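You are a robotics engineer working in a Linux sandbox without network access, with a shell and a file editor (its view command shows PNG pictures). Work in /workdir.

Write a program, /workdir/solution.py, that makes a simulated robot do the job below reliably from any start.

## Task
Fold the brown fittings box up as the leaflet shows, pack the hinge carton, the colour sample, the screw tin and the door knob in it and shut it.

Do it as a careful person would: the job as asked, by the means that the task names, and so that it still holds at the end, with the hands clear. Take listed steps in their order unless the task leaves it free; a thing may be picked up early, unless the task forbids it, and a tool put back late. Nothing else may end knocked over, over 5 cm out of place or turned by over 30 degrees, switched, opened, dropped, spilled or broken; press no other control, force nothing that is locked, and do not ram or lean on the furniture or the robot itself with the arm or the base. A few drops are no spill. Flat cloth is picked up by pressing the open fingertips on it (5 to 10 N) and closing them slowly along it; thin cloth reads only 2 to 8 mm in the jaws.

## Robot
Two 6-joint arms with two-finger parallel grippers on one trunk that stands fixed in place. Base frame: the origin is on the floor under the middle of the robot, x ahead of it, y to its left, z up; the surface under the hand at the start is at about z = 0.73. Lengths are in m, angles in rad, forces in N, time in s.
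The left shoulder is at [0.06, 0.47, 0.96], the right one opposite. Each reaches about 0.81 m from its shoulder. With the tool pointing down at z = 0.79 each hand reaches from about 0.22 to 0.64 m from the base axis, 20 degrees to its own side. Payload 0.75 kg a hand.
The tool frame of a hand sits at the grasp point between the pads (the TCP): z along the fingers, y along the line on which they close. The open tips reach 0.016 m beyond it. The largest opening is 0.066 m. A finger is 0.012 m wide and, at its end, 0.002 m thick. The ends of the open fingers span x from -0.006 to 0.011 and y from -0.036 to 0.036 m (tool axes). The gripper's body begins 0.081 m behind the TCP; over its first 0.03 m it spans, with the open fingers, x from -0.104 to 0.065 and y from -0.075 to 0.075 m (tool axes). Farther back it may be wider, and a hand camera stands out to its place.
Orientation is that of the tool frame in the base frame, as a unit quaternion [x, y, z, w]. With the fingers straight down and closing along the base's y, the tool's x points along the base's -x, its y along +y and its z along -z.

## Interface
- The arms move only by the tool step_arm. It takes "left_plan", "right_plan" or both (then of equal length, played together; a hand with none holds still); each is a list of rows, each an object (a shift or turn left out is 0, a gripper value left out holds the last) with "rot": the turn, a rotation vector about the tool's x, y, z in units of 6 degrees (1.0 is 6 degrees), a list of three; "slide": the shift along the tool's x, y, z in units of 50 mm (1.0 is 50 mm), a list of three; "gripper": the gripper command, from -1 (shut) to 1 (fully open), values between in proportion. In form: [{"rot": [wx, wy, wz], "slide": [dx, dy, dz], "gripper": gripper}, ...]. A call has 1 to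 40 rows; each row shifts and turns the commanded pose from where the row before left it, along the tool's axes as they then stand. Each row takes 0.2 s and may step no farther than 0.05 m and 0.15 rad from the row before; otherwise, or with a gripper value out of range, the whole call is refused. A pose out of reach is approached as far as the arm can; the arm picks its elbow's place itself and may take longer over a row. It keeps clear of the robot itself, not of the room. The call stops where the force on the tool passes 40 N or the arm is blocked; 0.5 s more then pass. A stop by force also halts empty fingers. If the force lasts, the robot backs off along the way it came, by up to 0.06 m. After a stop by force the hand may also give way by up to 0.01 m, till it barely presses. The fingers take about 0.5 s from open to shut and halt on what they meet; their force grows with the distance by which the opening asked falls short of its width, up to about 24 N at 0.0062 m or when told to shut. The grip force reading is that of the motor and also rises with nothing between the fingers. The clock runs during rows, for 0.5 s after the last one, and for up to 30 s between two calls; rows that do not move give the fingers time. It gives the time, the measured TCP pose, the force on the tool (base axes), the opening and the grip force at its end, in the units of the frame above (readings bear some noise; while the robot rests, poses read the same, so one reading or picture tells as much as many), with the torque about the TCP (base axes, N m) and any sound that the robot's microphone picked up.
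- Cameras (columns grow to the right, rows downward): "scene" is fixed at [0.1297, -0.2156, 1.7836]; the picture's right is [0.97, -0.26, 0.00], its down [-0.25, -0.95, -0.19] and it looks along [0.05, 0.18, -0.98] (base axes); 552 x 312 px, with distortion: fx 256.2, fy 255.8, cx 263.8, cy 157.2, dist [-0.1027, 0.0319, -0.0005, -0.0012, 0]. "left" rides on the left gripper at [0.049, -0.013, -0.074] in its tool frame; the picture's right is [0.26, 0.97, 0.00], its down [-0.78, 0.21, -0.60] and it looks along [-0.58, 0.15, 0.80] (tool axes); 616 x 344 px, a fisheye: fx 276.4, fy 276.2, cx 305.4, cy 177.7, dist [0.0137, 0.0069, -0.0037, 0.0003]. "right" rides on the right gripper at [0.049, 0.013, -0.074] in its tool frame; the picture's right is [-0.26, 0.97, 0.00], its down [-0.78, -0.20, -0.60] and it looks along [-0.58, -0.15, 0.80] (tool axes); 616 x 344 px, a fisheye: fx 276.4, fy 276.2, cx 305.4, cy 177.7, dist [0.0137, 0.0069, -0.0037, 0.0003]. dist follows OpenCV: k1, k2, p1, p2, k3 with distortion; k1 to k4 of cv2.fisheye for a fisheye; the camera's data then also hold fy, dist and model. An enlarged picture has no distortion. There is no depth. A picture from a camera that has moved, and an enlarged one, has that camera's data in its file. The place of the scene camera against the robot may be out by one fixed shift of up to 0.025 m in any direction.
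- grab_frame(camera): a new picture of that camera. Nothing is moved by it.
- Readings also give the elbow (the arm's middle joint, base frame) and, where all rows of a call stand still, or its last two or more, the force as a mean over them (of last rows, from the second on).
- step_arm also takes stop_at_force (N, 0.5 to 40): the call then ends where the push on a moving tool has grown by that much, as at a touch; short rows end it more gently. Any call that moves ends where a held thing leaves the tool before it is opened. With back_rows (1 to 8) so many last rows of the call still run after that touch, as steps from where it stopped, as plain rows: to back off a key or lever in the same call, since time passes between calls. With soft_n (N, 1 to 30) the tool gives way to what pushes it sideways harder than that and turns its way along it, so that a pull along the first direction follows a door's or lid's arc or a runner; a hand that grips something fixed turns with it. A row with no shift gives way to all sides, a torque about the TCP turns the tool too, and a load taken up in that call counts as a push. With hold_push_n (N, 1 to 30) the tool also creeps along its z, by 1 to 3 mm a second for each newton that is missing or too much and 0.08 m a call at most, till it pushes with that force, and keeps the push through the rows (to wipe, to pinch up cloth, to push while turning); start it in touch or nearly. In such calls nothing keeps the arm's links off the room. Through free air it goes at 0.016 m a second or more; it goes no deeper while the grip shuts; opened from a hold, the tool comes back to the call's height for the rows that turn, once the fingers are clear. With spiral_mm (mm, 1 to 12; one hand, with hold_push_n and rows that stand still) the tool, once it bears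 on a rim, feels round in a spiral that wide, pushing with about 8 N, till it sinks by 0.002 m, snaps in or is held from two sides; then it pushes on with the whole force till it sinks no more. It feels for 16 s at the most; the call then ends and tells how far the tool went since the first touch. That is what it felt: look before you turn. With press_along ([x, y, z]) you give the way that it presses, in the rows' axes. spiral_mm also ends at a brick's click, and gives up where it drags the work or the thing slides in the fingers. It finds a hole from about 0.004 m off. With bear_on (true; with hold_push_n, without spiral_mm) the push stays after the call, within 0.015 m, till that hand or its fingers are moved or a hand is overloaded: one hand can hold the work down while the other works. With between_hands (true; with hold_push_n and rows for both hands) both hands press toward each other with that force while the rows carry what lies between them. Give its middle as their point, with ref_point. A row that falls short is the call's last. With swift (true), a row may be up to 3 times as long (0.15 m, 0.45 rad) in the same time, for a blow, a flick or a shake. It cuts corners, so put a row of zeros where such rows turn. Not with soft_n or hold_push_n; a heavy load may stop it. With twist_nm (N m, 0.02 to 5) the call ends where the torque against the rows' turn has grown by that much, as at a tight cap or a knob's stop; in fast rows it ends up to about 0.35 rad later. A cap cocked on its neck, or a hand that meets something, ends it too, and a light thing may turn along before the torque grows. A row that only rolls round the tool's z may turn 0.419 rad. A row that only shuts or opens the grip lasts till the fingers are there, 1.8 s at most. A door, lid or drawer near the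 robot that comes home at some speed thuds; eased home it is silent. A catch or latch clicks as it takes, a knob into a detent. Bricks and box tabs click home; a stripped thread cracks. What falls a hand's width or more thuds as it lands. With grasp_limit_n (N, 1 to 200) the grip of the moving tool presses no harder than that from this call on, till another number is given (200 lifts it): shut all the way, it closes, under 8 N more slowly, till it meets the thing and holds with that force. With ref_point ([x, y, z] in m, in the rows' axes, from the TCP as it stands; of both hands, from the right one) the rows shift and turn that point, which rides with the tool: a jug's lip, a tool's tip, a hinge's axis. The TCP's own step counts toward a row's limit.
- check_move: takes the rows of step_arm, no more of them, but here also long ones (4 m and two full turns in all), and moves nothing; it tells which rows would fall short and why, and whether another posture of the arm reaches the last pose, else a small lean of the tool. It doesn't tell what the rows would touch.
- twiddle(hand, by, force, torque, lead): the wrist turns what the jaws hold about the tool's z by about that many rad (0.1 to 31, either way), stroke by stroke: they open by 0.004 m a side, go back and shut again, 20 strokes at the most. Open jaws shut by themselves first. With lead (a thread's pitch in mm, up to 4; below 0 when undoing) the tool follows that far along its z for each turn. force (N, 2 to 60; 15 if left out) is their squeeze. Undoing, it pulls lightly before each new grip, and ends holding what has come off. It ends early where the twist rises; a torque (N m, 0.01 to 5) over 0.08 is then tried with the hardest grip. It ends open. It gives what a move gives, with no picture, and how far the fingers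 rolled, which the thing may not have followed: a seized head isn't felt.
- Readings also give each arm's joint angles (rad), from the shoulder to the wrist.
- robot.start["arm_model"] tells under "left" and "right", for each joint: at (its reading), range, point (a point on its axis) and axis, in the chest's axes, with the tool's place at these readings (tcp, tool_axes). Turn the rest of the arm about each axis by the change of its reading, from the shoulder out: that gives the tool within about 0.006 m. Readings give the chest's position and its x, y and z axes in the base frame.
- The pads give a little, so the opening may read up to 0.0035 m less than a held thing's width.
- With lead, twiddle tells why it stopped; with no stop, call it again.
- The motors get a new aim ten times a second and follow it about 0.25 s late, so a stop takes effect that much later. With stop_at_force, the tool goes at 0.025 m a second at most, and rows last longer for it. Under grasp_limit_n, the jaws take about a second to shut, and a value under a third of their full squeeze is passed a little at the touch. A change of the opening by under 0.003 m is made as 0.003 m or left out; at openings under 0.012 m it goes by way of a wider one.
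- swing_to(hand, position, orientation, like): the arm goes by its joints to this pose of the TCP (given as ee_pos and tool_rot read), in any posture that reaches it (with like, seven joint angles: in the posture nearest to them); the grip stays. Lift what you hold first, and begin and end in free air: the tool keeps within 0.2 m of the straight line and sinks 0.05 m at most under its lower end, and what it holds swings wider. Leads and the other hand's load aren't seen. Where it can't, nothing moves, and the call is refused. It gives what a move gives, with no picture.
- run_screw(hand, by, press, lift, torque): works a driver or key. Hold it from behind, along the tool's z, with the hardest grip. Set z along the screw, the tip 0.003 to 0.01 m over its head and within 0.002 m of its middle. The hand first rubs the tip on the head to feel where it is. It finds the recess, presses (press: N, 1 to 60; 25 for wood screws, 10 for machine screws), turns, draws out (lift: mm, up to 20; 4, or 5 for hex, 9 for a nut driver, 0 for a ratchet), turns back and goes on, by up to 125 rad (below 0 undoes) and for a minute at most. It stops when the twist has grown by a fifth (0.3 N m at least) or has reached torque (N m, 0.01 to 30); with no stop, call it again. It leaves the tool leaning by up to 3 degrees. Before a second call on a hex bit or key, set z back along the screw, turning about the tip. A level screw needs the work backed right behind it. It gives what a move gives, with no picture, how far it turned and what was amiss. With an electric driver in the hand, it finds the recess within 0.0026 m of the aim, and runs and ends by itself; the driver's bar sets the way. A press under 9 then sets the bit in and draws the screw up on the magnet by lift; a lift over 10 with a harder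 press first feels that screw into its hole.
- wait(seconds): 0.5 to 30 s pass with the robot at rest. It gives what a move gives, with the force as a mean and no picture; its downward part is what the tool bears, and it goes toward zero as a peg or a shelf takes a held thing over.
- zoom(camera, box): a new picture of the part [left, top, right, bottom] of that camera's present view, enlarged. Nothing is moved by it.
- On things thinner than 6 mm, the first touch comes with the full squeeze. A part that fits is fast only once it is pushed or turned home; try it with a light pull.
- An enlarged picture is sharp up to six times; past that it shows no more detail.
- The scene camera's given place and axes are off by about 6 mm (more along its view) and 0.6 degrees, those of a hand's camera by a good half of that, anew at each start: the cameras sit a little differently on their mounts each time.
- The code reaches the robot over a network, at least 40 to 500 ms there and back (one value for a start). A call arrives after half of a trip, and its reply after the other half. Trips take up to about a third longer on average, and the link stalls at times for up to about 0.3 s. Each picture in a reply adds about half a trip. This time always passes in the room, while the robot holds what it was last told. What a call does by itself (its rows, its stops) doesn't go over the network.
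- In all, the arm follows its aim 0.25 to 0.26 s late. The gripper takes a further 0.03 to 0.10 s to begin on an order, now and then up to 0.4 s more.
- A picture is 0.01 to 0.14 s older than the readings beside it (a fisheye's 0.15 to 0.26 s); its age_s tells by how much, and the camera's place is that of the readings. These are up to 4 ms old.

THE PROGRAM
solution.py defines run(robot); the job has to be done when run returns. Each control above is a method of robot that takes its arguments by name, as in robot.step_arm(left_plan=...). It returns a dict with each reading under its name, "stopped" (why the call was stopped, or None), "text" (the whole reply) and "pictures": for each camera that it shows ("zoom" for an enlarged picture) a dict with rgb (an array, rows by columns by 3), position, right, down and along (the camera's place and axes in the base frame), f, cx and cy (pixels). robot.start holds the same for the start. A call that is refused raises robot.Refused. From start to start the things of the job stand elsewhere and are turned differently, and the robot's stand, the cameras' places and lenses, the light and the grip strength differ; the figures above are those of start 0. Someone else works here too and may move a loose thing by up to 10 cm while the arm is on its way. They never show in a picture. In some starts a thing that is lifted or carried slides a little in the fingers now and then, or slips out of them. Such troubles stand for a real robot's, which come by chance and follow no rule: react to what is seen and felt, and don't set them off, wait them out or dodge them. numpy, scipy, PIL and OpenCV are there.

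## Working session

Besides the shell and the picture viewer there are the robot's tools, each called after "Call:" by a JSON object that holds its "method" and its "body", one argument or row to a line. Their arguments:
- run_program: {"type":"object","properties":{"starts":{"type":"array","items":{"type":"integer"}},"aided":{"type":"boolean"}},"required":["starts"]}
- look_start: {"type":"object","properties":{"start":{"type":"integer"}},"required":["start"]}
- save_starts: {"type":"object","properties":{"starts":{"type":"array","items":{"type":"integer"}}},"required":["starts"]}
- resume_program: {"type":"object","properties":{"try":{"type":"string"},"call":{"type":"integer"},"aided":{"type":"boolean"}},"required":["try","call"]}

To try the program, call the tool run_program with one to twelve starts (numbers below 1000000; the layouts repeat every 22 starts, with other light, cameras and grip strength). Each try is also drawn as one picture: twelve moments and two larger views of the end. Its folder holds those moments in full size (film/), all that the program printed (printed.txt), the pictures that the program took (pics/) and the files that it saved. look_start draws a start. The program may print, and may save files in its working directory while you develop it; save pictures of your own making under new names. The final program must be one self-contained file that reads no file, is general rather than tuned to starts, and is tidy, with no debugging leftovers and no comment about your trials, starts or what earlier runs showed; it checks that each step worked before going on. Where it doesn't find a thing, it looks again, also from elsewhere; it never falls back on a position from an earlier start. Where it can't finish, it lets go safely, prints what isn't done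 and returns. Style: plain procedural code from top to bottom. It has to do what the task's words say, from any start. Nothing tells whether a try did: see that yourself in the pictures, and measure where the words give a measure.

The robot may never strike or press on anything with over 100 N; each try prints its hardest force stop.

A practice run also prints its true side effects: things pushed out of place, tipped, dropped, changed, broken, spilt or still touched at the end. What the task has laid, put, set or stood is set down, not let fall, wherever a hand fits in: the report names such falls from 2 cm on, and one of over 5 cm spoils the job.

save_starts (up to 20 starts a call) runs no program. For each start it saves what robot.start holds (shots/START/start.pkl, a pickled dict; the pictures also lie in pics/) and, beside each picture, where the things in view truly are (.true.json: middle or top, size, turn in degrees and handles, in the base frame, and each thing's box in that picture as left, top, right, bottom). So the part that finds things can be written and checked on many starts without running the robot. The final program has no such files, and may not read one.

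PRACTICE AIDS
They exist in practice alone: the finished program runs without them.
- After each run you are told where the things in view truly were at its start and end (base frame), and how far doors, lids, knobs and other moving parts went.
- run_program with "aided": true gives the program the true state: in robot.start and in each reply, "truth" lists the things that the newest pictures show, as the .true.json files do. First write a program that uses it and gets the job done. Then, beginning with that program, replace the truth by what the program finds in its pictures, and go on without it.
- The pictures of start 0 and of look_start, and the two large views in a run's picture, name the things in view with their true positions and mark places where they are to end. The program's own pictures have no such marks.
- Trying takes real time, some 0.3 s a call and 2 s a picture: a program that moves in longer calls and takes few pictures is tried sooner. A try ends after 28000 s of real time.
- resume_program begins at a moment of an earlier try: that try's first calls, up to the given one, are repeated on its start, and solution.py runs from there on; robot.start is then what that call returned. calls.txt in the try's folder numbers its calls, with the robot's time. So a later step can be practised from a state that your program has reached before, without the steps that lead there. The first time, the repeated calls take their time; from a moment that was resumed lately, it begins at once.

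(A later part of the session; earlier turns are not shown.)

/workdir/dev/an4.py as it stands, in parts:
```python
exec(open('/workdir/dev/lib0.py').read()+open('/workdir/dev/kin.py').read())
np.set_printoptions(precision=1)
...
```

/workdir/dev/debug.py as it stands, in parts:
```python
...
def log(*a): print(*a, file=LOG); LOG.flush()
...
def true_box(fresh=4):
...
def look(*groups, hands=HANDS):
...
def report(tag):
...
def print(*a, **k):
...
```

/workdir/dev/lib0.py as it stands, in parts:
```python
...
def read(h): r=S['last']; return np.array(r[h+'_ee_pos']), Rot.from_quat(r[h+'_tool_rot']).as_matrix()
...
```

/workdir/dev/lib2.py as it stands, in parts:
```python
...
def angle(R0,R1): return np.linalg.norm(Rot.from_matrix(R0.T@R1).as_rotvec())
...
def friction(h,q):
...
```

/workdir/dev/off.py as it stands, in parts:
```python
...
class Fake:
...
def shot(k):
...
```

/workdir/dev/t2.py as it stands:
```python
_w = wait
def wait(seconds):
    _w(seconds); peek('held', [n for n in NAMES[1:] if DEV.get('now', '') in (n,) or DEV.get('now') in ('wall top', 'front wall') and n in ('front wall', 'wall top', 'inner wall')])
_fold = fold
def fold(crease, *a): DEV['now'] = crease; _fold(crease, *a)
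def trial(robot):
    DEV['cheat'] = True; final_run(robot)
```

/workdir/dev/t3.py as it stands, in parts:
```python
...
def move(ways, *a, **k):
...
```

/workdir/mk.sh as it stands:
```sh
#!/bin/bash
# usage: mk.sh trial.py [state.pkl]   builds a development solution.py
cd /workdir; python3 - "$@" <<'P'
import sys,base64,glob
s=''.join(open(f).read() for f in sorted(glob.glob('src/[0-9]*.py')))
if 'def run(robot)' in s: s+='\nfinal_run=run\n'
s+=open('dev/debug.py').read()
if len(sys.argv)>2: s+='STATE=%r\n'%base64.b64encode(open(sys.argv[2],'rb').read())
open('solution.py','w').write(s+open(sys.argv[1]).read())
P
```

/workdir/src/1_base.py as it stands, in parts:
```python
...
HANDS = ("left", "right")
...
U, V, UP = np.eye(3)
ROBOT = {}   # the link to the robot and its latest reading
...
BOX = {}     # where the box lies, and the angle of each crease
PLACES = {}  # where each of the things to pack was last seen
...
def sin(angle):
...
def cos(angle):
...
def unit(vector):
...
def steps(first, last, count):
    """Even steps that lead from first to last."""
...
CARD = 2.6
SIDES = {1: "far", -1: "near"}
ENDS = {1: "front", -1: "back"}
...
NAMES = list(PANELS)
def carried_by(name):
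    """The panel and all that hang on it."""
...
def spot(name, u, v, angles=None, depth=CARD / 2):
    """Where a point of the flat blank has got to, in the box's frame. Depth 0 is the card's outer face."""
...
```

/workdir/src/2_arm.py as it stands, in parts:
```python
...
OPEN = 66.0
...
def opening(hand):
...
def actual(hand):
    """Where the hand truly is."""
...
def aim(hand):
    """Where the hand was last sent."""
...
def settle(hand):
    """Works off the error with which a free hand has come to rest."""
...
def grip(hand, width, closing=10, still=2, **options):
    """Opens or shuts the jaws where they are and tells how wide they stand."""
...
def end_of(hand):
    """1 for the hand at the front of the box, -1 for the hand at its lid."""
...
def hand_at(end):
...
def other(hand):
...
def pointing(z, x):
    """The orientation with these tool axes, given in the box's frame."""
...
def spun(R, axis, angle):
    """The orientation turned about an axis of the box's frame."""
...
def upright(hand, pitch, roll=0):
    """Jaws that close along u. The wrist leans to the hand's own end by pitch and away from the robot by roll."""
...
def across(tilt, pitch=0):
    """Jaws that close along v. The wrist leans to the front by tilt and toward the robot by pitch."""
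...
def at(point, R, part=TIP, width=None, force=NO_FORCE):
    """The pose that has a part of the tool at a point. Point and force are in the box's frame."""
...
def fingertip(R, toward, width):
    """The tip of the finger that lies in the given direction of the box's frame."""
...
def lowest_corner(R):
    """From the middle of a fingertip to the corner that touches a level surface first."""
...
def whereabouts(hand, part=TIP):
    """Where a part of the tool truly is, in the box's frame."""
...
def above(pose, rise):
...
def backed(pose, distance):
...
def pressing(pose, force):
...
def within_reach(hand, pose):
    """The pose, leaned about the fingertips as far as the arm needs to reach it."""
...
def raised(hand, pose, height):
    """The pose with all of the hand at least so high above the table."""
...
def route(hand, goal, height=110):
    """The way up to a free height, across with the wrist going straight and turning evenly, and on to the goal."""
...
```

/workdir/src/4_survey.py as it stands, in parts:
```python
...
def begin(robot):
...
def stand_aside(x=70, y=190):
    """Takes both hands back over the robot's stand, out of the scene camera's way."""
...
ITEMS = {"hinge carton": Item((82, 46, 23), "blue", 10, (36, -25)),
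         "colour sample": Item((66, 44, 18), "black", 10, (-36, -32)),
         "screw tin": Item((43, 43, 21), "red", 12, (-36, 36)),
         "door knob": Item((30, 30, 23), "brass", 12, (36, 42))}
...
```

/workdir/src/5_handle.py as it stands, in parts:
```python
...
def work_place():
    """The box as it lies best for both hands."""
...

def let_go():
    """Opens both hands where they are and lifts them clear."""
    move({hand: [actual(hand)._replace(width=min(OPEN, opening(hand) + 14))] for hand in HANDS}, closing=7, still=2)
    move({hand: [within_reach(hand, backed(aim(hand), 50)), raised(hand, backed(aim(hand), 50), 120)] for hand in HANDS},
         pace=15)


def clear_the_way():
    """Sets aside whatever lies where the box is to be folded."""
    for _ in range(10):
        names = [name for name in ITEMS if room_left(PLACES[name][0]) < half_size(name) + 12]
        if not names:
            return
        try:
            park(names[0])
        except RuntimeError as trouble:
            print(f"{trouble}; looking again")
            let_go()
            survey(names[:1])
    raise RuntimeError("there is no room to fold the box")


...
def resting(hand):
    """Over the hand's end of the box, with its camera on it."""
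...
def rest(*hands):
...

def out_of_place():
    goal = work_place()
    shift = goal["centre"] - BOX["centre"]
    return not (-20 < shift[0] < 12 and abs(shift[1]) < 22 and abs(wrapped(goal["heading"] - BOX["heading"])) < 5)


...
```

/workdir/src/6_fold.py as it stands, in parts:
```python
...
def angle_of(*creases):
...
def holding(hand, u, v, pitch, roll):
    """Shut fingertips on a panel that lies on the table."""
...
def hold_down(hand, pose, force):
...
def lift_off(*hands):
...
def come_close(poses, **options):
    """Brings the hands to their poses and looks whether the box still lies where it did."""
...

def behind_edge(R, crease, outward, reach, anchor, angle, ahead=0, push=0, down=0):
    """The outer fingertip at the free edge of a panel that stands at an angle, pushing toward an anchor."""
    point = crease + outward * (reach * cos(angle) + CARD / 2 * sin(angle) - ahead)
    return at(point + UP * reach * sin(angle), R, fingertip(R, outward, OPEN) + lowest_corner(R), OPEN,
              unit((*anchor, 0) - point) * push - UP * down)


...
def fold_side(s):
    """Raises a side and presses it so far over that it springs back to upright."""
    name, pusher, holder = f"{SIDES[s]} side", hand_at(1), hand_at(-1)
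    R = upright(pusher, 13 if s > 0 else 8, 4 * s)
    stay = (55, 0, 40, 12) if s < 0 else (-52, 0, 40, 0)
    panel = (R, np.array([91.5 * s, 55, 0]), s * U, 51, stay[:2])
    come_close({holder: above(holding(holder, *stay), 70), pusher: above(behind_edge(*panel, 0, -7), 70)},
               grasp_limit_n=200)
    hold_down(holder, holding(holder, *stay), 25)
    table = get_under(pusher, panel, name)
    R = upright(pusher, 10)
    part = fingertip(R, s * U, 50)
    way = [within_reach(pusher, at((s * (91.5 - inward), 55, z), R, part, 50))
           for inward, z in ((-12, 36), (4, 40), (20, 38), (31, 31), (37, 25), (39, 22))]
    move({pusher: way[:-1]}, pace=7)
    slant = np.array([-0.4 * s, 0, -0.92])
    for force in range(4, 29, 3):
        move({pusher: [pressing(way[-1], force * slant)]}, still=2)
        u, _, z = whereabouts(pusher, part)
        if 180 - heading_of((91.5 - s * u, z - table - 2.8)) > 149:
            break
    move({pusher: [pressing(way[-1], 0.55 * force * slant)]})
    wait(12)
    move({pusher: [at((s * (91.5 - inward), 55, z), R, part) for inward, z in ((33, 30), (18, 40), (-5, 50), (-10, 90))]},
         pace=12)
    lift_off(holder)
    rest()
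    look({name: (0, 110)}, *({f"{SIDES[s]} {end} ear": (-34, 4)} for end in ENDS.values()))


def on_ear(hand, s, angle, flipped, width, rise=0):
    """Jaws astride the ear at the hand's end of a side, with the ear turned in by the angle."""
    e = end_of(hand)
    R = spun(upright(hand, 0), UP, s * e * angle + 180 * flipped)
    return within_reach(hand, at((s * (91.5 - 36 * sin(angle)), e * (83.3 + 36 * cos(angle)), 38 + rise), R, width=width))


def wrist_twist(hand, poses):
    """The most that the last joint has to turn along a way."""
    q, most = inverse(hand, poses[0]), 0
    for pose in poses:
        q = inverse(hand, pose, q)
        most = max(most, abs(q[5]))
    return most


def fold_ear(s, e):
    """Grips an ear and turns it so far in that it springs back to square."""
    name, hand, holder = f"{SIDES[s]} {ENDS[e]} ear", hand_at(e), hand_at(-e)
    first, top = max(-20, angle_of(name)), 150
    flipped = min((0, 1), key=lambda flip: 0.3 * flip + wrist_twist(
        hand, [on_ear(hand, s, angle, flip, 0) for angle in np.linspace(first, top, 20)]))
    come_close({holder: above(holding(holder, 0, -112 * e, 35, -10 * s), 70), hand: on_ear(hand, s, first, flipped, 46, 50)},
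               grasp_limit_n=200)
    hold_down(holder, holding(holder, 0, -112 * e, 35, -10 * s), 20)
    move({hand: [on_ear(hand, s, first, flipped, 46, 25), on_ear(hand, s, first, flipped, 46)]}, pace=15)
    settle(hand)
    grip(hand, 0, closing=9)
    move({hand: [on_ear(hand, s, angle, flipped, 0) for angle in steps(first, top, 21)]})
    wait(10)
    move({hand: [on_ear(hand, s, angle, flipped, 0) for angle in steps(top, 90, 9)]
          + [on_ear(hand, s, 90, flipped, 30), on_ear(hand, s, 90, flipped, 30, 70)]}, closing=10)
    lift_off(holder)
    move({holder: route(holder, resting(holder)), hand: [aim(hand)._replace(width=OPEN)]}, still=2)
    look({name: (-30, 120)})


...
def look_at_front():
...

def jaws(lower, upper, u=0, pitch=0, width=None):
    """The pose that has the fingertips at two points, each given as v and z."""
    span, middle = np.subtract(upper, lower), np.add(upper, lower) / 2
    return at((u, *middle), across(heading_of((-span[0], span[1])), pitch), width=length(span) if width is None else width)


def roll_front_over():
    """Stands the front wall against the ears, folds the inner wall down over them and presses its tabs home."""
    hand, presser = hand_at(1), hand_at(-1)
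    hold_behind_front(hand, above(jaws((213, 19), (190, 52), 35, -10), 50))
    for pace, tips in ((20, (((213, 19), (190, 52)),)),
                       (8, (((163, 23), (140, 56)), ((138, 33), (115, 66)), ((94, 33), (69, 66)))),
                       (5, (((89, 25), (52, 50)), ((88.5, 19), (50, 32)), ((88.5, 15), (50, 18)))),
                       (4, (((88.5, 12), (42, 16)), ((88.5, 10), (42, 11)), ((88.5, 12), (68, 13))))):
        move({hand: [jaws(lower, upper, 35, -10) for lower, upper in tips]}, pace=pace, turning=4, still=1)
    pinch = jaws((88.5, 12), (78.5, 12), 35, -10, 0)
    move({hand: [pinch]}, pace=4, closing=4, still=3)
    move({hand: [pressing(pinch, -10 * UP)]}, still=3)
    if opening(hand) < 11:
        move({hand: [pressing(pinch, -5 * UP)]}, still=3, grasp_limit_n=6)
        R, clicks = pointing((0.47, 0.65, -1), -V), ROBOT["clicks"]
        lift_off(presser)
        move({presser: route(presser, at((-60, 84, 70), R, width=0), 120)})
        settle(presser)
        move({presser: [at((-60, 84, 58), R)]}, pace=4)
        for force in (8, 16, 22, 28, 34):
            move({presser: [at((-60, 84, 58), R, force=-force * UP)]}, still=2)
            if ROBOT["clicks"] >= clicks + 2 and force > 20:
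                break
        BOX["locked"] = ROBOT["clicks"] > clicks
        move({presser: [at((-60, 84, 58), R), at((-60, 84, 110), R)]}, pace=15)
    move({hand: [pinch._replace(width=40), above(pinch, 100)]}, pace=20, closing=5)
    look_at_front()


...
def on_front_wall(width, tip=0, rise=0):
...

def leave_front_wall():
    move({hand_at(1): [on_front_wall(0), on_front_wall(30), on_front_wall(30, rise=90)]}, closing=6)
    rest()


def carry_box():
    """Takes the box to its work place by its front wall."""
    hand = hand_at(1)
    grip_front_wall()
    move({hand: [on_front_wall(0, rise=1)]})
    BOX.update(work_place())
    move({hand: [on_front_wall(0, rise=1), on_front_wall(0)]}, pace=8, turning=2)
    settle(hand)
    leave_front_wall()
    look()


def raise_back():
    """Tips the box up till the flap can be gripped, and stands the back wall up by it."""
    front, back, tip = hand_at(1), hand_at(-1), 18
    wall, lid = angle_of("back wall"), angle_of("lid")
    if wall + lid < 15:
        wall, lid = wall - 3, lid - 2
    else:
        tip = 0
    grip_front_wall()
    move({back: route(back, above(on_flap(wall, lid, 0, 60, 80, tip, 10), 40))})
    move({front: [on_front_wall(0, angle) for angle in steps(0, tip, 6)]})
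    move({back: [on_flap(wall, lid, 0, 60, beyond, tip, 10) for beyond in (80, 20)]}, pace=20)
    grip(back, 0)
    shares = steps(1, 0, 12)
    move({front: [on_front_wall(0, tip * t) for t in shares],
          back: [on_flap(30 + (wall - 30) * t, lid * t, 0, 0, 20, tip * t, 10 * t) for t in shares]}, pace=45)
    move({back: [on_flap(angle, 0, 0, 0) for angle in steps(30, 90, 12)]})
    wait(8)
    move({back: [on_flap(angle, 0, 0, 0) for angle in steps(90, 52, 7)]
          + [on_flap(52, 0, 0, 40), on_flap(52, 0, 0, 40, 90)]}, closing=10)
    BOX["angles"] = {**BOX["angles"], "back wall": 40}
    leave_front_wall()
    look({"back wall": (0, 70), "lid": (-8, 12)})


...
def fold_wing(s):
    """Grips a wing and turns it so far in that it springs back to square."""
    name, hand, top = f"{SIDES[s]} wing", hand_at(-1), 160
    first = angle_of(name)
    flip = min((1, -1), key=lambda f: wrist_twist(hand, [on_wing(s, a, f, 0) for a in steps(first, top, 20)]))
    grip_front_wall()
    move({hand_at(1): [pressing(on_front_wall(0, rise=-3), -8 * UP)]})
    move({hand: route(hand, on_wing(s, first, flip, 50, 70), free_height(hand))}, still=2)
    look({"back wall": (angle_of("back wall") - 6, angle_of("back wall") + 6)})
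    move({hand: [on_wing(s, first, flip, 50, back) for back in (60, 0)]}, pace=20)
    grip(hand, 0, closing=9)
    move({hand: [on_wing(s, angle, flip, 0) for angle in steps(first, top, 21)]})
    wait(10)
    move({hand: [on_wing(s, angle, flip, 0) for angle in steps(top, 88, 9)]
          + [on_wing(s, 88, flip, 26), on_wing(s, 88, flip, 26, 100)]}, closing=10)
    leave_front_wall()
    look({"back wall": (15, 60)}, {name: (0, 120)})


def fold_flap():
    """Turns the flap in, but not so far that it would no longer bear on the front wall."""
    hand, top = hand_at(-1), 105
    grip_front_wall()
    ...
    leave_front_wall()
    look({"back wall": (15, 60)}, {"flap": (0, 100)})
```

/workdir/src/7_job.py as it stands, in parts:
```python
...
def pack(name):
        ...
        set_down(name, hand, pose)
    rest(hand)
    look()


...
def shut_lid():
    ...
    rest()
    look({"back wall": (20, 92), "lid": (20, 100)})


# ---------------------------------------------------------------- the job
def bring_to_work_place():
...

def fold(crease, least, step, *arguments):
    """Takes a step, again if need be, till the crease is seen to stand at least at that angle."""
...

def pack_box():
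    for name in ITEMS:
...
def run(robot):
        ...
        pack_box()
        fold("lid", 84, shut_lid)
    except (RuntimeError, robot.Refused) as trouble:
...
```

Call:
{"method": "run_program", "body": {
  "starts": [12,1,5],
  "aided": true
}}

```text
start 12: the program ran to its end; ended at 357 s after 215 calls; force stops 0; side effects: none; picture: runs/064_start12/film.png
truly, at the start (base frame, m): brown fittings box middle [0.429, -0.101, 0.731], turned 149.0 degrees; hinge carton middle [0.587, -0.526, 0.741], turned -83.0 degrees; brown fittings box inside top [0.428, -0.102, 0.733], turned 149.0 degrees; colour sample middle [0.411, -0.476, 0.739], turned -148.0 degrees; screw tin middle [0.41, 0.239, 0.74], turned -109.0 degrees; door knob middle [0.564, 0.251, 0.741], turned 51.0 degrees; brown fittings box right front ear middle [0.388, 0.056, 0.731], turned to -0.0 degrees (shut 90.0, open 0.0); brown fittings box right side middle [0.329, -0.039, 0.731], turned to 0.0 degrees (shut 90.0, open 0.0); brown fittings box back wall middle [0.37, -0.196, 0.731], turned to -0.0 degrees (shut 90.0, open 0.0); brown fittings box lid middle [0.314, -0.288, 0.731], turned to 0.0 degrees (shut 90.0, open 0.0); brown fittings box left lid wing middle [0.404, -0.346, 0.731], turned to 0.0 degrees (shut 90.0, open 0.0); brown fittings box left back ear middle [0.47, -0.257, 0.731], turned to 0.0 degrees (shut 90.0, open 0.0); brown fittings box front wall middle [0.487, -0.005, 0.731], turned to -0.0 degrees (shut 90.0, open 0.0); brown fittings box wall top middle [0.502, 0.02, 0.731], turned to -0.0 degrees (shut 90.0, open 0.0); brown fittings box right lid wing middle [0.222, -0.235, 0.731], turned to 0.0 degrees (shut 90.0, open 0.0);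 brown fittings box right back ear middle [0.271, -0.135, 0.731], turned to 0.0 degrees (shut 90.0, open 0.0)
truly, at the end (base frame, m): brown fittings box middle [0.422, 0.033, 0.732], turned 176.0 degrees; hinge carton middle [0.587, -0.526, 0.741], turned -83.0 degrees; brown fittings box inside top [0.422, 0.031, 0.733], turned 176.0 degrees; colour sample middle [0.411, -0.476, 0.739], turned -148.0 degrees; screw tin middle [0.585, 0.325, 0.74], turned 141.0 degrees; door knob middle [0.564, 0.251, 0.741], turned 51.0 degrees; brown fittings box lid middle [0.408, -0.186, 0.731], turned to -0.0 degrees (shut 90.0, open 0.0); brown fittings box inner wall middle [0.433, 0.202, 0.732], turned to -0.0 degrees (shut 90.0, open 0.0); brown fittings box lid flap middle [0.401, -0.289, 0.732], turned to 0.0 degrees (shut 90.0, open 0.0); brown fittings box right lid wing middle [0.301, -0.183, 0.732], turned to 0.1 degrees (shut 90.0, open 0.0); brown fittings box wall top middle [0.431, 0.173, 0.732], turned to -0.0 degrees (shut 90.0, open 0.0); brown fittings box back wall middle [0.415, -0.08, 0.731], turned to -0.0 degrees (shut 90.0, open 0.0); brown fittings box left lid wing middle [0.514, -0.197, 0.732], turned to 0.1 degrees (shut 90.0, open 0.0); brown fittings box front wall middle [0.429, 0.145, 0.732], turned to 0.1 degrees (shut 90.0, open 0.0); brown fittings box right back ear middle [0.298, -0.071, 0.732], turned to 0.1 degrees (shut 90.0, open 0.0); brown fittings box right front ear middle [0.313, 0.152, 0.732], turned to 0.0 degrees (shut 90.0, open 0.0)
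truly, parts that move: brown fittings box right front ear turns from 90 (shut) to 0 (open) degrees: -0 at the start, -0 to -0 on the way, 0 at the end; brown fittings box right side turns from 90 (shut) to 0 (open) degrees: 0 at the start, 0 to 7 on the way, 0.7 at the end; brown fittings box back wall turns from 90 (shut) to 0 (open) degrees: -0 at the start, -0 to -0 on the way, -0 at the end; brown fittings box lid turns from 90 (shut) to 0 (open) degrees: 0 at the start, 0 to 0 on the way, -0 at the end; brown fittings box left lid wing turns from 90 (shut) to 0 (open) degrees: 0 at the start, 0 to 0.1 on the way, 0.1 at the end; brown fittings box left back ear turns from 90 (shut) to 0 (open) degrees: 0 at the start, 0 to 0 on the way, 0 at the end; brown fittings box front wall turns from 90 (shut) to 0 (open) degrees: -0 at the start, -0 to 0.1 on the way, 0.1 at the end; brown fittings box wall top turns from 90 (shut) to 0 (open) degrees: -0 at the start, -0 to -0 on the way, -0 at the end

start 1: the program ran to its end; ended at 516 s after 303 calls; force stops 0; side effects: none; picture: runs/064_start1/film.png
truly, at the start (base frame, m): brown fittings box middle [0.42, -0.142, 0.731], turned -6.0 degrees; hinge carton middle [0.345, -0.581, 0.741], turned 133.0 degrees; brown fittings box inside top [0.42, -0.14, 0.733], turned -6.0 degrees; colour sample middle [0.445, -0.437, 0.739], turned -20.0 degrees; screw tin middle [0.317, 0.332, 0.74], turned -97.0 degrees; door knob middle [0.521, 0.244, 0.741], turned -120.0 degrees; brown fittings box left front ear middle [0.292, -0.242, 0.731], turned to -0.0 degrees (shut 90.0, open 0.0); brown fittings box front wall middle [0.409, -0.254, 0.731], turned to -0.0 degrees (shut 90.0, open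 0.0); brown fittings box wall top middle [0.406, -0.283, 0.731], turned to -0.0 degrees (shut 90.0, open 0.0); brown fittings box inner wall middle [0.403, -0.311, 0.731], turned to -0.0 degrees (shut 90.0, open 0.0); brown fittings box left back ear middle [0.315, -0.019, 0.731], turned to 0.0 degrees (shut 90.0, open 0.0); brown fittings box left side middle [0.303, -0.13, 0.731], turned to 0.0 degrees (shut 90.0, open 0.0); brown fittings box left lid wing middle [0.336, 0.09, 0.731], turned to 0.0 degrees (shut 90.0, open 0.0); brown fittings box right front ear middle [0.525, -0.266, 0.731], turned to -0.0 degrees (shut 90.0, open 0.0); brown fittings box back wall middle [0.431, -0.03, 0.731], turned to -0.0 degrees (shut 90.0, open 0.0); brown fittings box lid middle [0.442, 0.076, 0.731], turned to 0.0 degrees (shut 90.0, open 0.0)
truly, at the end (base frame, m): brown fittings box middle [0.401, -0.024, 0.732], turned 2.0 degrees; hinge carton middle [0.345, -0.581, 0.741], turned 133.0 degrees; brown fittings box inside top [0.401, -0.022, 0.733], turned 2.0 degrees; colour sample middle [0.447, -0.452, 0.739], turned 1.0 degrees; door knob middle [0.541, 0.283, 0.741], turned -160.0 degrees; brown fittings box right side middle [0.518, -0.02, 0.732], turned to 0.1 degrees (shut 90.0, open 0.0); brown fittings box left side middle [0.284, -0.028, 0.732], turned to 0.0 degrees (shut 90.0, open 0.0); brown fittings box right front ear middle [0.522, -0.133, 0.732], turned to 0.0 degrees (shut 90.0, open 0.0); brown fittings box back wall middle [0.397, 0.088, 0.732], turned to 0.0 degrees (shut 90.0, open 0.0); brown fittings box left back ear middle [0.28, 0.084, 0.732], turned to 0.1 degrees (shut 90.0, open 0.0); brown fittings box front wall middle [0.405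, -0.136, 0.732], turned to 0.0 degrees (shut 90.0, open 0.0); brown fittings box left front ear middle [0.288, -0.14, 0.732], turned to 0.0 degrees (shut 90.0, open 0.0); brown fittings box right back ear middle [0.514, 0.092, 0.732], turned to 0.0 degrees (shut 90.0, open 0.0); brown fittings box wall top middle [0.406, -0.165, 0.732], turned to -0.0 degrees (shut 90.0, open 0.0); leaflet middle [0.713, -0.088, 0.863], turned -99.0 degrees; brown fittings box inner wall middle [0.406, -0.193, 0.732], turned to -0.0 degrees (shut 90.0, open 0.0)
truly, parts that move: brown fittings box left front ear turns from 90 (shut) to 0 (open) degrees: -0 at the start, -0 to -0 on the way, 0 at the end; brown fittings box front wall turns from 90 (shut) to 0 (open) degrees: -0 at the start, -0 to 0.1 on the way, 0 at the end; brown fittings box wall top turns from 90 (shut) to 0 (open) degrees: -0 at the start, -0 to -0 on the way, -0 at the end; brown fittings box inner wall turns from 90 (shut) to 0 (open) degrees: -0 at the start, -0 to -0 on the way, -0 at the end; brown fittings box left back ear turns from 90 (shut) to 0 (open) degrees: 0 at the start, 0 to 0.1 on the way, 0.1 at the end; brown fittings box left side turns from 90 (shut) to 0 (open) degrees: 0 at the start, 0 to 3.3 on the way, 0 at the end; brown fittings box left lid wing turns from 90 (shut) to 0 (open) degrees: 0 at the start, 0 to 0.1 on the way, 0 at the end; brown fittings box right front ear turns from 90 (shut) to 0 (open) degrees: -0 at the start, -0 to -0 on the way, 0 at the end

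start 5: the program ran to its end; ended at 290 s after 204 calls; force stops 0; side effects: none; picture: runs/064_start5/film.png
truly, at the start (base frame, m): brown fittings box middle [0.461, -0.015, 0.731], turned -171.0 degrees; hinge carton middle [0.297, -0.492, 0.741], turned -133.0 degrees; brown fittings box inside top [0.461, -0.017, 0.733], turned -171.0 degrees; colour sample middle [0.281, -0.374, 0.739], turned -27.0 degrees; screw tin middle [0.584, 0.226, 0.74], turned -128.0 degrees; door knob middle [0.354, 0.304, 0.741], turned 78.0 degrees; brown fittings box wall top middle [0.438, 0.124, 0.731], turned to -0.0 degrees (shut 90.0, open 0.0); brown fittings box front wall middle [0.443, 0.096, 0.731], turned to -0.0 degrees (shut 90.0, open 0.0); brown fittings box inner wall middle [0.433, 0.152, 0.731], turned to -0.0 degrees (shut 90.0, open 0.0); brown fittings box right front ear middle [0.327, 0.077, 0.731], turned to -0.0 degrees (shut 90.0, open 0.0); brown fittings box left front ear middle [0.558, 0.115, 0.731], turned to -0.0 degrees (shut 90.0, open 0.0); brown fittings box right side middle [0.345, -0.034, 0.731], turned to 0.0 degrees (shut 90.0, open 0.0); brown fittings box left side middle [0.577, 0.004, 0.731], turned to 0.0 degrees (shut 90.0, open 0.0); brown fittings box right lid wing middle [0.392, -0.252, 0.731], turned to 0.0 degrees (shut 90.0, open 0.0); brown fittings box back wall middle [0.479, -0.126, 0.731], turned to -0.0 degrees (shut 90.0, open 0.0); brown fittings box right back ear middle [0.364, -0.145, 0.731], turned to 0.0 degrees (shut 90.0, open 0.0)
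truly, at the end (base frame, m): brown fittings box middle [0.411, 0.025, 0.732], turned -178.0 degrees; hinge carton middle [0.297, -0.492, 0.741], turned -133.0 degrees; brown fittings box inside top [0.411, 0.023, 0.733], turned -178.0 degrees; colour sample middle [0.281, -0.374, 0.739], turned -27.0 degrees; screw tin middle [0.584, 0.226, 0.74], turned -128.0 degrees; door knob middle [0.555, 0.305, 0.741], turned 39.0 degrees; brown fittings box lid middle [0.418, -0.195, 0.731], turned to -0.0 degrees (shut 90.0, open 0.0); brown fittings box lid flap middle [0.421, -0.297, 0.732], turned to 0.0 degrees (shut 90.0, open 0.0); brown fittings box inner wall middle [0.406, 0.194, 0.732], turned to -0.0 degrees (shut 90.0, open 0.0); brown fittings box right lid wing middle [0.311, -0.201, 0.732], turned to 0.0 degrees (shut 90.0, open 0.0); brown fittings box wall top middle [0.407, 0.166, 0.732], turned to -0.0 degrees (shut 90.0, open 0.0); brown fittings box back wall middle [0.415, -0.088, 0.732], turned to 0.0 degrees (shut 90.0, open 0.0); brown fittings box left lid wing middle [0.525, -0.195, 0.732], turned to 0.1 degrees (shut 90.0, open 0.0); brown fittings box front wall middle [0.408, 0.137, 0.732], turned to 0.0 degrees (shut 90.0, open 0.0); brown fittings box right back ear middle [0.298, -0.091, 0.732], turned to 0.0 degrees (shut 90.0, open 0.0); brown fittings box right front ear middle [0.291, 0.133, 0.732], turned to 0.0 degrees (shut 90.0, open 0.0)
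truly, parts that move: brown fittings box wall top turns from 90 (shut) to 0 (open) degrees: -0 at the start, -0 to -0 on the way, -0 at the end; brown fittings box front wall turns from 90 (shut) to 0 (open) degrees: -0 at the start, -0 to 0.1 on the way, 0 at the end; brown fittings box inner wall turns from 90 (shut) to 0 (open) degrees: -0 at the start, -0 to -0 on the way, -0 at the end; brown fittings box right front ear turns from 90 (shut) to 0 (open) degrees: -0 at the start, -0 to -0 on the way, 0 at the end; brown fittings box left front ear turns from 90 (shut) to 0 (open) degrees: -0 at the start, -0 to 0.1 on the way, 0.1 at the end; brown fittings box right side turns from 90 (shut) to 0 (open) degrees: 0 at the start, 0 to 5.4 on the way, 1.2 at the end; brown fittings box left side turns from 90 (shut) to 0 (open) degrees: 0 at the start, 0 to 0 on the way, 0 at the end; brown fittings box right lid wing turns from 90 (shut) to 0 (open) degrees: 0 at the start, 0 to 0 on the way, 0 at the end
```

```bash
cd /workdir; for d in runs/064*; do echo "## $d"; grep -E '^>>|MARK|PRINT|!!|Trace|Error' $d/log.txt | cut -c1-170; done
```

```text
## runs/064_start1
>> park_coloursample call 32 t62
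>> park_screwtin call 53 t102
>> park_doorknob call 73 t138
>> drag_blank call 95 t178
MARK flat call 108 t200
>> n r4 y0 d4 a0 0.0 start -7 -0.2: (-0 -0.1) (3 0.2) (9 0.3) seat (10 0.7) lift (10 1.9) 1.2 1.7 2.3 (11 2.7)
>> f r4 y0 d4 a0 0.0 start -6 -0.3: (5 -0.4) (7 0.0) (7 0.1) seat (7 0.4) lift (8 1.8) 1.5 1.6 1.6 (9 1.7)
   !! ['stopped in row 11 (right hand): the arm was blocked (hand on the other arm); the commanded pose is now the measured one']
>> trouble a move was stopped: stopped in row 11 (right hand): the arm was blocked (hand on
>> f r4 y10 d2 a0 0.1 start -5 -0.5: (5 0.2) (6 -0.4) (7 1.1) seat (8 -0.1) lift (8 0.3) 0.0 0.1 0.1 (10 0.1)
>> n r4 y10 d5 a0 0.0 start -9 0.0: (0 -0.4) (5 -0.4) (11 0.3) seat (11 0.4) lift (11 0.8) 1.3 2.1 2.9 (13 2.2)
>> f r4 y10 d5 a0 0.1 start -7 -0.6: (3 1.5) (7 0.9) (8 0.8) seat (8 0.8) lift (9 1.2) 0.1 0.1 0.1 (10 1.2)
>> n r12 y10 d4 a0 0.1 start -8 -0.2: (1 0.3) (7 0.7) (12 0.9) seat (12 0.9) lift (12 2.1) 1.8 2.2 3.3 (14 3.3)
>> trouble the right arm cannot reach where it has to go
>> n r6 y25 d4 a0 0.1 start -7 0.2: (0 0.1) (4 -0.4) (12 -0.3) seat (12 -0.3) lift (12 0.1) 0.6 1.1 1.7 (14 1.4)
>> f r6 y25 d4 a0 0.1 start -5 -1.0: (3 0.6) (5 1.0) (7 1.0) seat (7 1.0) lift (8 1.1) 0.1 0.1 0.1 (9 0.5)
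## runs/064_start12
>> park_screwtin call 32 t62
>> drag_blank call 50 t98
>> drag_blank call 63 t122
MARK flat call 76 t142
>> n r4 y0 d4 a0 0.0 start -7 -0.5: (4 0.3) (9 0.1) (8 0.0) seat (9 -0.0) lift (9 2.0) 2.8 3.2 4.1 (10 3.7)
   !! ['stopped in row 12 (right hand): the arm was blocked (hand on the other arm); the commanded pose is now the measured one']
>> trouble a move was stopped: stopped in row 12 (right hand): the arm was blocked (hand on
>> n r4 y10 d2 a0 1.1 start -6 -0.8: (5 0.6) (6 0.2) (7 0.0) seat (9 0.9) lift (9 3.5) 5.0 5.6 6.4 (10 4.8)
   !! ['stopped in row 12 (right hand): the arm was blocked (hand on the other arm); the commanded pose is now the measured one']
>> trouble a move was stopped: stopped in row 12 (right hand): the arm was blocked (hand on
>> n r4 y10 d5 a0 0.8 start -6 -0.8: (0 0.2) (7 -0.1) (8 -0.3) seat (8 0.6) lift (9 3.6) 4.5 5.6 6.7 (10 5.0)
   !! ['stopped in row 12 (right hand): the arm was blocked (hand on the other arm); the commanded pose is now the measured one']
>> trouble a move was stopped: stopped in row 12 (right hand): the arm was blocked (hand on
>> n r12 y10 d4 a0 0.8 start -6 -0.2: (5 -0.3) (6 -0.4) (7 -0.3) seat (7 -0.2) lift (8 2.0) 3.5 4.0 5.0 (9 3.6)
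>> trouble the left arm cannot reach where it has to go
>> n r6 y25 d4 a0 0.9 start -7 -0.2: (6 -0.4) (6 -0.6) (7 -0.3) seat (11 -0.7) lift (12 3.9) 6.0 6.3 7.0 (12 5.2)
   !! ['stopped in row 12 (left hand): the arm was blocked (hand on the other arm); the commanded pose is now the measured one']
>> trouble a move was stopped: stopped in row 12 (left hand): the arm was blocked (hand on 
## runs/064_start5
>> park_doorknob call 32 t53
>> drag_blank call 51 t84
MARK flat call 64 t104
>> n r4 y0 d4 a0 0.0 start -6 -0.1: (0 0.5) (7 0.5) (8 0.5) seat (7 -0.3) lift (8 1.7) 1.8 2.1 2.6 (9 2.1)
   !! ['stopped in row 12 (left hand): the arm was blocked (hand on the other arm); the commanded pose is now the measured one']
>> trouble a move was stopped: stopped in row 12 (left hand): the arm was blocked (hand on 
>> n r4 y10 d2 a0 1.0 start -5 1.5: (6 -1.6) (7 -1.1) (9 -1.1) seat (9 -1.3) lift (9 1.3) 4.2 4.7 5.4 (10 3.0)
   !! ['stopped in row 12 (left hand): the arm was blocked (hand on the other arm); the commanded pose is now the measured one']
>> trouble a move was stopped: stopped in row 12 (left hand): the arm was blocked (hand on 
>> n r4 y10 d5 a0 0.9 start -8 0.3: (2 0.2) (3 -0.8) (12 -0.6) seat (12 -0.6) lift (13 1.5) 2.6 3.1 3.9 (13 2.3)
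   !! ['stopped in row 12 (left hand): the arm was blocked (hand on the other arm); the commanded pose is now the measured one']
>> trouble a move was stopped: stopped in row 12 (left hand): the arm was blocked (hand on 
>> n r12 y10 d4 a0 1.3 start -7 0.6: (3 -0.2) (8 -0.3) (10 -0.2) seat (10 -0.6) lift (10 1.2) 2.7 3.4 4.4 (11 2.7)
   !! ['stopped in row 12 (left hand): the arm was blocked (hand on the other arm); the commanded pose is now the measured one']
>> trouble a move was stopped: stopped in row 12 (left hand): the arm was blocked (hand on 
>> n r6 y25 d4 a0 1.1 start -6 0.1: (6 -0.2) (7 -0.2) (7 -0.2) seat (7 -0.2) lift (8 1.5) 3.0 4.1 5.0 (10 4.0)
   !! ['stopped in row 12 (left hand): the arm was blocked (hand on the other arm); the commanded pose is now the measured one']
>> trouble a move was stopped: stopped in row 12 (left hand): the arm was blocked (hand on 
```

```bash
cd /workdir; cp -r src /tmp/src_0350; python3 - <<'E'
import re
p='src/6_fold.py'; s=open(p).read()
def between(a,b,new):
    global s
    i=s.index(a); j=s.index(b,i); s=s[:i]+new+s[j:]
between('def behind_edge','    R = upright(pusher, 10)','''def behind_side(s, angle, ahead=0, push=0, down=0):
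    """The lowest corner of the outer fingertip at the edge of a side that stands at an angle."""
    R = spun(upright(hand_at(1), 18 if s > 0 else 10, 4 * s), UP, 10 * s)
    point = np.array([s * (91.5 + 51 * cos(angle) + CARD / 2 * sin(angle) - ahead), 55, 51 * sin(angle)])
    return at(point, R, outer_corner(R, s), OPEN, unit(-55 * s * U - point) * push - UP * down)


def outer_corner(R, s):
    return fingertip(R, s * U, OPEN) + lowest_corner(R)


def get_under(s):
    """Puts a fingertip under the edge of a side, and tells at what height it reads the table.

    If the side still lies flat, the fingertip first presses against its edge and takes it up by friction.
    """
    name, hand = f"{SIDES[s]} side", hand_at(1)
    for down in (4, 4, 6, 3, 7):
        move({hand: [above(behind_side(s, 0, -7), 8)]}, pace=15)
        settle(hand)
        move({hand: [behind_side(s, 0, -7, 0, 4)]}, pace=4, still=1)
        table = whereabouts(hand, outer_corner(aim(hand).R, s))[2]
        bent = angle_of(name)
        if bent > 11:
            move({hand: [above(behind_side(s, 0, -7), 3), above(behind_side(s, bent), -3 * bent ** 0.5)]}, pace=10)
            return table
        move({hand: [behind_side(s, 0, 0, push, down) for push in (4, 4, 9, 9, 9, 14, 14)]}, pace=3, still=1)
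        move({hand: [behind_side(s, 0, 0, 14, 10)]}, still=1)
        move({hand: [behind_side(s, angle, 0, push, down) for angle, push, down in (
            (0, 14, 5), (4, 14, 2), (12, 14, 1), (20, 14, 2), (30, 14, 3), (48, 12, 4))]}, pace=2.5, still=10)
        move({hand: [behind_side(s, 48, -8), behind_side(s, 25, -16)]}, pace=10, still=2)
        look({name: (0, 50)})
    raise RuntimeError(f"the {name} does not come up")


def fold_side(s):
    """Raises a side and presses it so far over that it springs back to upright."""
    pusher, holder = hand_at(1), hand_at(-1)
    stay = (55, 0, 40, 12) if s < 0 else (-52, 0, 40, 0)
    come_close({holder: above(holding(holder, *stay), 70), pusher: above(behind_side(s, 0, -7), 70)}, grasp_limit_n=200)
    hold_down(holder, holding(holder, *stay), 25)
    table = get_under(s)
''')
between('''    lift_off(holder)
    rest()
    look({name: (0, 110)}''','def wrist_twist','''    lift_off(holder)


def on_ear(hand, s, angle, flipped, width, rise=0):
    """Jaws astride the ear at the hand's end of a side, with the ear turned in by the angle."""
    e = end_of(hand)
    R = spun(upright(hand, 0), UP, s * e * max(0, angle) + 180 * flipped)
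    return within_reach(hand, at((s * (91.5 - 36 * sin(angle)), e * (83.3 + 36 * cos(angle)), 38 + rise), R, width=width))


''')
s=s.replace("first, top = max(-20, angle_of(name)), 150","first, top = angle_of(name), 150")
s=s.replace('''    grip(hand, 0, closing=9)
    move({hand: [on_ear(hand, s, angle, flipped, 0) for angle in steps(first, top, 21)]})''','''    first = max(0, first)
    move({hand: [on_ear(hand, s, first, flipped, 0)]}, closing=9, still=2)
    move({hand: [on_ear(hand, s, angle, flipped, 0) for angle in steps(first, top, 20)]})''')
between('''    move({holder: route(holder, resting(holder)), hand''','def jaws','''

def on_near_side(width, rise=0):
    return at((-91.5, -15, 36 + rise), upright(hand_at(-1), 20), width=width)


def under_front(angle, radius, tilt):
    """The lower fingertip on the outer face of the front wall, so far from its foot."""
    R = across(tilt)
    point = (-35, 86.6 + radius * cos(angle), max(4, radius * sin(angle)))
    return at(point, R, fingertip(R, V, OPEN), OPEN)


def raise_front():
    """One hand lifts the box till the other can get under the front wall and stand it up."""
    hand, lifter = hand_at(1), hand_at(-1)
    come_close({lifter: on_near_side(44, 60), hand: above(under_front(0, 130, 50), 50)}, grasp_limit_n=200)
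    move({lifter: [on_near_side(44, 25), on_near_side(44)], hand: [above(under_front(0, 130, 50), 8)]}, pace=15)
    settle(hand)
    grip(lifter, 0, closing=9)
    move({lifter: [on_near_side(0, max(0, 42 - 107 * sin(angle_of("front wall"))))]}, pace=10, still=1)
    move({hand: [under_front(0, 130, 50), under_front(0, 88, 50)]}, pace=10)
    move({lifter: [on_near_side(0), pressing(on_near_side(0), -8 * UP)], hand: [under_front(8, 90, 50)]}, pace=8)
    move({hand: [under_front(angle, 93, 50 - angle / 5) for angle in steps(8, 86, 13)]})
    wait(5)
    move({hand: [under_front(angle, 93, 50 - angle / 5) for angle in steps(86, 30, 7)] + [under_front(30, 150, 44)]})
    move({lifter: [on_near_side(0), on_near_side(30), on_near_side(30, 70)]}, closing=10)


def hold_behind_front(hand, pose):
    holder = other(hand)
    come_close({holder: above(holding(holder, 0, -112, 35, -10), 70), hand: pose}, grasp_limit_n=200)
    hold_down(holder, holding(holder, 0, -112, 35, -10), 25)


def levering(front, lean, width, radius=41, gap=0):
    """The inner fingertip on the front wall, with the jaws leaning inward against it."""
    R = across(90 - front - lean)
    return at(spot("front wall", 0, 86.6 + radius, {"front wall": front}, CARD + gap), R, fingertip(R, -V, width), width)


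def bend_wall_top():
    """Levers the inner wall over a fingertip, so that the outer of the two creases gives first."""
    hand, front = hand_at(1), angle_of("front wall")
    start = levering(front, 62 - front, 50, 125, 24)
    hold_behind_front(hand, above(start, 20))
    move({hand: [start, levering(front, 62 - front, 50, 95, 24), levering(50, 15, 36, 41, 10)]}, pace=15)
    settle(hand)
    move({hand: [levering(50, 15, 20)] + [levering(50 - 18 * t, 15 + 70 * t, 20) for t in steps(0, 1, 12)]},
         pace=6, closing=6)
    wait(8)
    move({hand: [levering(38, 50, 20), levering(38, 50, 44, 41, 10), above(levering(38, 50, 44, 41, 10), 80)]},
         pace=20, closing=10)
    lift_off(other(hand))


''')
s=s.replace('''    hand, presser = hand_at(1), hand_at(-1)
    hold_behind''','''    hand, presser, clicks = hand_at(1), hand_at(-1), ROBOT["clicks"]
    hold_behind''').replace('''R, clicks = pointing((0.47, 0.65, -1), -V), ROBOT["clicks"]''','''R = pointing((0.47, 0.65, -1), -V)''')
s=s.replace('''pace=20, closing=5)
    look_at_front()''','''pace=20, closing=5)
    BOX["angles"] = {**BOX["angles"], "wall top": 88}''')
s=s.replace('''    move({hand_at(1): [on_front_wall(0), on_front_wall(30), on_front_wall(30, rise=90)]}, closing=6)
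    rest()
''','''    move({hand_at(1): [on_front_wall(0), on_front_wall(30), on_front_wall(30, rise=90)]}, closing=6)
''').replace('''    leave_front_wall()
    look()
''','''    leave_front_wall()
    inspect()
''')
s=s.replace('''    look({"back wall": (0, 70), "lid": (-8, 12)})\n''','').replace('''    look({"back wall": (15, 60)}, {name: (0, 120)})\n''','').replace('''    look({"back wall": (15, 60)}, {"flap": (0, 100)})\n''','')
s=s.rstrip('\n')+'\n\n\n'
open(p,'w').write(s)

p='src/5_handle.py'; s=open(p).read()
between('def let_go','def clear_the_way','''def let_go():
    """Eases off, opens both hands a little where they are and lifts them clear."""
    move({hand: [above(actual(hand), 2)] for hand in HANDS}, still=1)
    move({hand: [aim(hand)._replace(width=min(OPEN, opening(hand) + 12))] for hand in HANDS}, closing=6, still=2)
    move({hand: [within_reach(hand, backed(aim(hand), 50)), raised(hand, backed(aim(hand), 50), 120)] for hand in HANDS},
         pace=15)


''')
s=s.replace('''def out_of_place''','''def inspect(*groups):
    """Looks at the box with the hands at rest, and if that fails with them out of the way."""
    rest()
    try:
        look(*groups)
    except RuntimeError:
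        stand_aside()
        look(*groups, hands=())
        rest()


def out_of_place''').replace('''    BOX.update(work_place())
    rest()
    look()''','''    BOX.update(work_place())
    inspect()''')
open(p,'w').write(s)

p='src/7_job.py'; s=open(p).read()
s=s.replace('''    rest()
    look({"back wall": (20, 92), "lid": (20, 100)})
''','').replace('''    rest(hand)
    look()
''','''    inspect()
''')
between('def fold(','def pack_box','''def fold(crease, least, groups, step, *arguments):
    """Takes a step, again if need be, till the crease is seen to stand at least at that angle."""
    for _ in range(5):
        if angle_of(crease) < least:
            try:
                bring_to_work_place()
                step(*arguments)
            except RuntimeError as trouble:
                print(f"{trouble}; looking again")
                let_go()
            inspect(*groups)
    if angle_of(crease) < least:
        raise RuntimeError(f"the {crease} does not stay folded")


def fold_box():
    for s in (-1, 1):
        side, *ears = carried_by(f"{SIDES[s]} side")
        fold(side, 82, [{side: (0, 110)}] + [{ear: (-46, 4)} for ear in ears], fold_side, s)
    for e, s in itertools.product(ENDS, SIDES):
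        ear = f"{SIDES[s]} {ENDS[e]} ear"
        fold(ear, 78, [{ear: (-46, 120)}], fold_ear, s, e)
    fold("front wall", 22, [{"front wall": (0, 92)}], raise_front)
    fold("wall top", 22, [{"front wall": (8, 72), "wall top": (0, 80)}], bend_wall_top)
    fold("inner wall", 80, [{"front wall": (22, 90), "inner wall": (-48, 96)}], roll_front_over)
    fold("back wall", 22, [{"back wall": (0, 70), "lid": (-8, 12)}], raise_back)
    for s in SIDES:
        wing = f"{SIDES[s]} wing"
        fold(wing, 82, [{"back wall": (15, 60)}, {wing: (0, 120)}], fold_wing, s)
    fold("flap", 45, [{"back wall": (15, 60)}, {"flap": (0, 100)}], fold_flap)


''')
s=s.replace('''fold("lid", 84, shut_lid)''','''fold("lid", 84, [{"back wall": (20, 92), "lid": (0, 100)}], shut_lid)''')
open(p,'w').write(s)
E
cat dev/off.py
cat > /tmp/dry.py <<'E'
import sys; sys.path.insert(0,'/workdir/dev'); from off import *
DEV['dry']=True
def places(): 
    for n in ITEMS:
        t=DEV['truth'].get(n)
        if t: PLACES[n]=(np.array(t['centre'])*1000,t['yaw'])
def A(**k): BOX['angles']={**BOX['angles'],**{n.replace('_',' '):v for n,v in k.items()}}
for k,dx,dy,dh in eval(sys.argv[1]):
    s=shot(k); begin(Fake(s)); t=true_box(); BOX.update(t,angles=dict.fromkeys(NAMES[1:],0.)); m.stand_aside(); places(); log('####',k,dx,dy,dh)
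    m.DRY={n:[30] for n in NAMES}; m.DRY.update({'back wall':[32],'lid':[0]})
    def do(f,*a):
        try: f(*a); m.rest()
        except RuntimeError as e: log('ERR',e)
        report(f.__name__ if f.__name__!='g' else [n for n in dir(m) if getattr(m,n) is f][0]+str(a))
    BOX.update(work_place()); sg=np.sign(BOX['heading']); BOX.update(centre=BOX['centre']+(dx,dy*sg,0),heading=BOX['heading']+dh*sg); m.rest(); DEV.pop('min')
    for s in (-1,1): do(fold_side,s); BOX['angles'][SIDES[s]+' side']=90
    for e in ENDS:
        for s in SIDES: n=f'{SIDES[s]} {ENDS[e]} ear'; BOX['angles'][n]=-30; do(fold_ear,s,e); BOX['angles'][n]=90
    do(raise_front); A(front_wall=40); do(bend_wall_top); A(wall_top=42); do(roll_front_over); A(front_wall=90,wall_top=88,inner_wall=92); DEV['held']=8; do(raise_back); A(back_wall=32)
    for s in SIDES: do(fold_wing,s); BOX['angles'][SIDES[s]+' wing']=87
    do(fold_flap); A(flap=61); do(shut_lid); DEV['held']=2
print(''.join(l for l in open('log.txt') if '{}' not in l))
E
./mk.sh dev/t2.py; python3 /tmp/dry.py '[(0,0,0,0),(1,20,-22,5),(0,-12,22,-5),(0,20,22,-5),(0,-12,-22,5)]'
```

```text
"""offline helpers"""
import sys,os,pickle,json,glob; os.chdir('/tmp'); sys.path[:0]=['/workdir']
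import builtins, solution as m; from solution import *; print=builtins.print
class Fake:
    def __init__(s,start): s.start=start; s.queue=[]
    def next(s,key):
        c,d,r=s.queue.pop(0); ROBOT['reading']=r; return dict(r,pictures={key:d})
    def zoom(s,**k): return s.next('zoom')
    def grab_frame(s,camera): return s.next(camera)
def shot(k):
    s=pickle.load(open(f'/workdir/shots/{k}/start.pkl','rb')); s['truth']=json.load(open(f'/workdir/shots/{k}/pics/000_scene.true.json'))['things']; DEV['truth'].clear(); note(s); return s
def load(f):
    r=pickle.load(open(f,'rb')); st=load_state(r['state'])
    r['pics']=[(c,dict(d,rgb=cv2.imdecode(np.frombuffer(d['rgb'],np.uint8),1)),q) for c,d,q in r['pics']]
    ROBOT.update(link=Fake({'pictures':{'scene':dict(st['scene'],rgb=np.zeros((312,552,3),np.uint8))}}),reading=r['pics'][0][2],clicks=0); ROBOT['link'].queue=list(r['pics']); return r
def pictures(r):
    out=[]
    for c,d,q in r['pics']: ROBOT['reading']=q; out.append(m._as_picture(c,d))
    return out
def drawn(p,box=None,fx=1.0):
    im=cv2.resize(np.clip(p['colour'],0,255).astype(np.uint8)[:,:,::-1],None,fx=fx,fy=fx,interpolation=cv2.INTER_CUBIC)
    if box:
        e=visible_edges(p,box,NAMES)
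        if len(e['point']):
            s,b,h=edge_strength(p,e,1)
            for (x,y),fr,st,hi in zip(e['pixel'],e['free'],s.max(1),h.any(1)):
                cv2.circle(im,(int((x+.5)*fx),int((y+.5)*fx)),1,(160,160,160) if hi else (0,0,255) if st<0.35 else (0,255,0) if fr else (255,255,0),-1)
    return im
def sheet(ims,cols,out='/workdir/view/a.png'):
    H,W=max(i.shape[0] for i in ims),max(i.shape[1] for i in ims); ims=[cv2.copyMakeBorder(i,0,H-i.shape[0],0,W-i.shape[1],0) for i in ims]
    while len(ims)%cols: ims.append(ims[0]*0)
    cv2.imwrite(out,np.vstack([np.hstack(ims[i:i+cols]) for i in range(0,len(ims),cols)]))
#### 0 0 0 0
== fold_side(-1,) {'hands': 16, 'rlim1': 9} rows 240
== fold_ear(1, -1) {'rlim1': 17} rows 124
== raise_front() {'hands': 4} rows 135
== roll_front_over() {'hands': 10, 'rq4': 18} rows 251
== fold_wing(1,) {'rlim5': 13} rows 232
#### 1 20 -22 5
== fold_side(-1,) {'hands': 17, 'llim1': 3} rows 243
== fold_side(1,) {'rlim1': 17} rows 196
== fold_ear(1, -1) {'llim1': 17, 'rq4': 16} rows 124
== raise_front() {'hands': 4} rows 141
== roll_front_over() {'hands': 10, 'lq4': 13} rows 250
== fold_wing(1,) {'lreach': 4, 'llim1': -3, 'llim2': 17, 'llim5': 2} rows 228
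#### 0 -12 22 -5
== fold_side(-1,) {'hands': 16, 'rlim1': 13} rows 240
== fold_ear(1, 1) {'rq4': 13} rows 124
== fold_ear(1, -1) {'rlim1': 17} rows 123
== fold_ear(-1, -1) {'rlim5': 1} rows 121
== raise_front() {'hands': 4} rows 135
== bend_wall_top() {'rq4': 13} rows 121
== roll_front_over() {'hands': 10, 'rq4': 13} rows 252
== fold_wing(-1,) {'rplat': 1, 'rlim2': 18} rows 197
#### 0 20 22 -5
== fold_side(-1,) {'hands': 17, 'rlim1': 3} rows 241
== fold_side(1,) {'llim1': 16} rows 196
== fold_ear(1, 1) {'rq4': 15} rows 123
== fold_ear(1, -1) {'rlim1': 17} rows 123
== raise_front() {'hands': 4} rows 135
== bend_wall_top() {'rq4': 15} rows 121
== roll_front_over() {'hands': 10, 'rq4': 15} rows 253
== fold_wing(1,) {'rlim5': 14} rows 233
#### 0 -12 -22 5
== fold_side(-1,) {'hands': 16, 'lplat': 13, 'rlim1': 13} rows 240
== fold_ear(-1, 1) {'llim5': 3} rows 121
== fold_ear(1, -1) {'lq4': 14, 'rlim1': 18} rows 126
== raise_front() {'hands': 4} rows 141
== roll_front_over() {'hands': 10, 'rq4': 12} rows 251
== fold_wing(1,) {'rlim5': 9} rows 230
```

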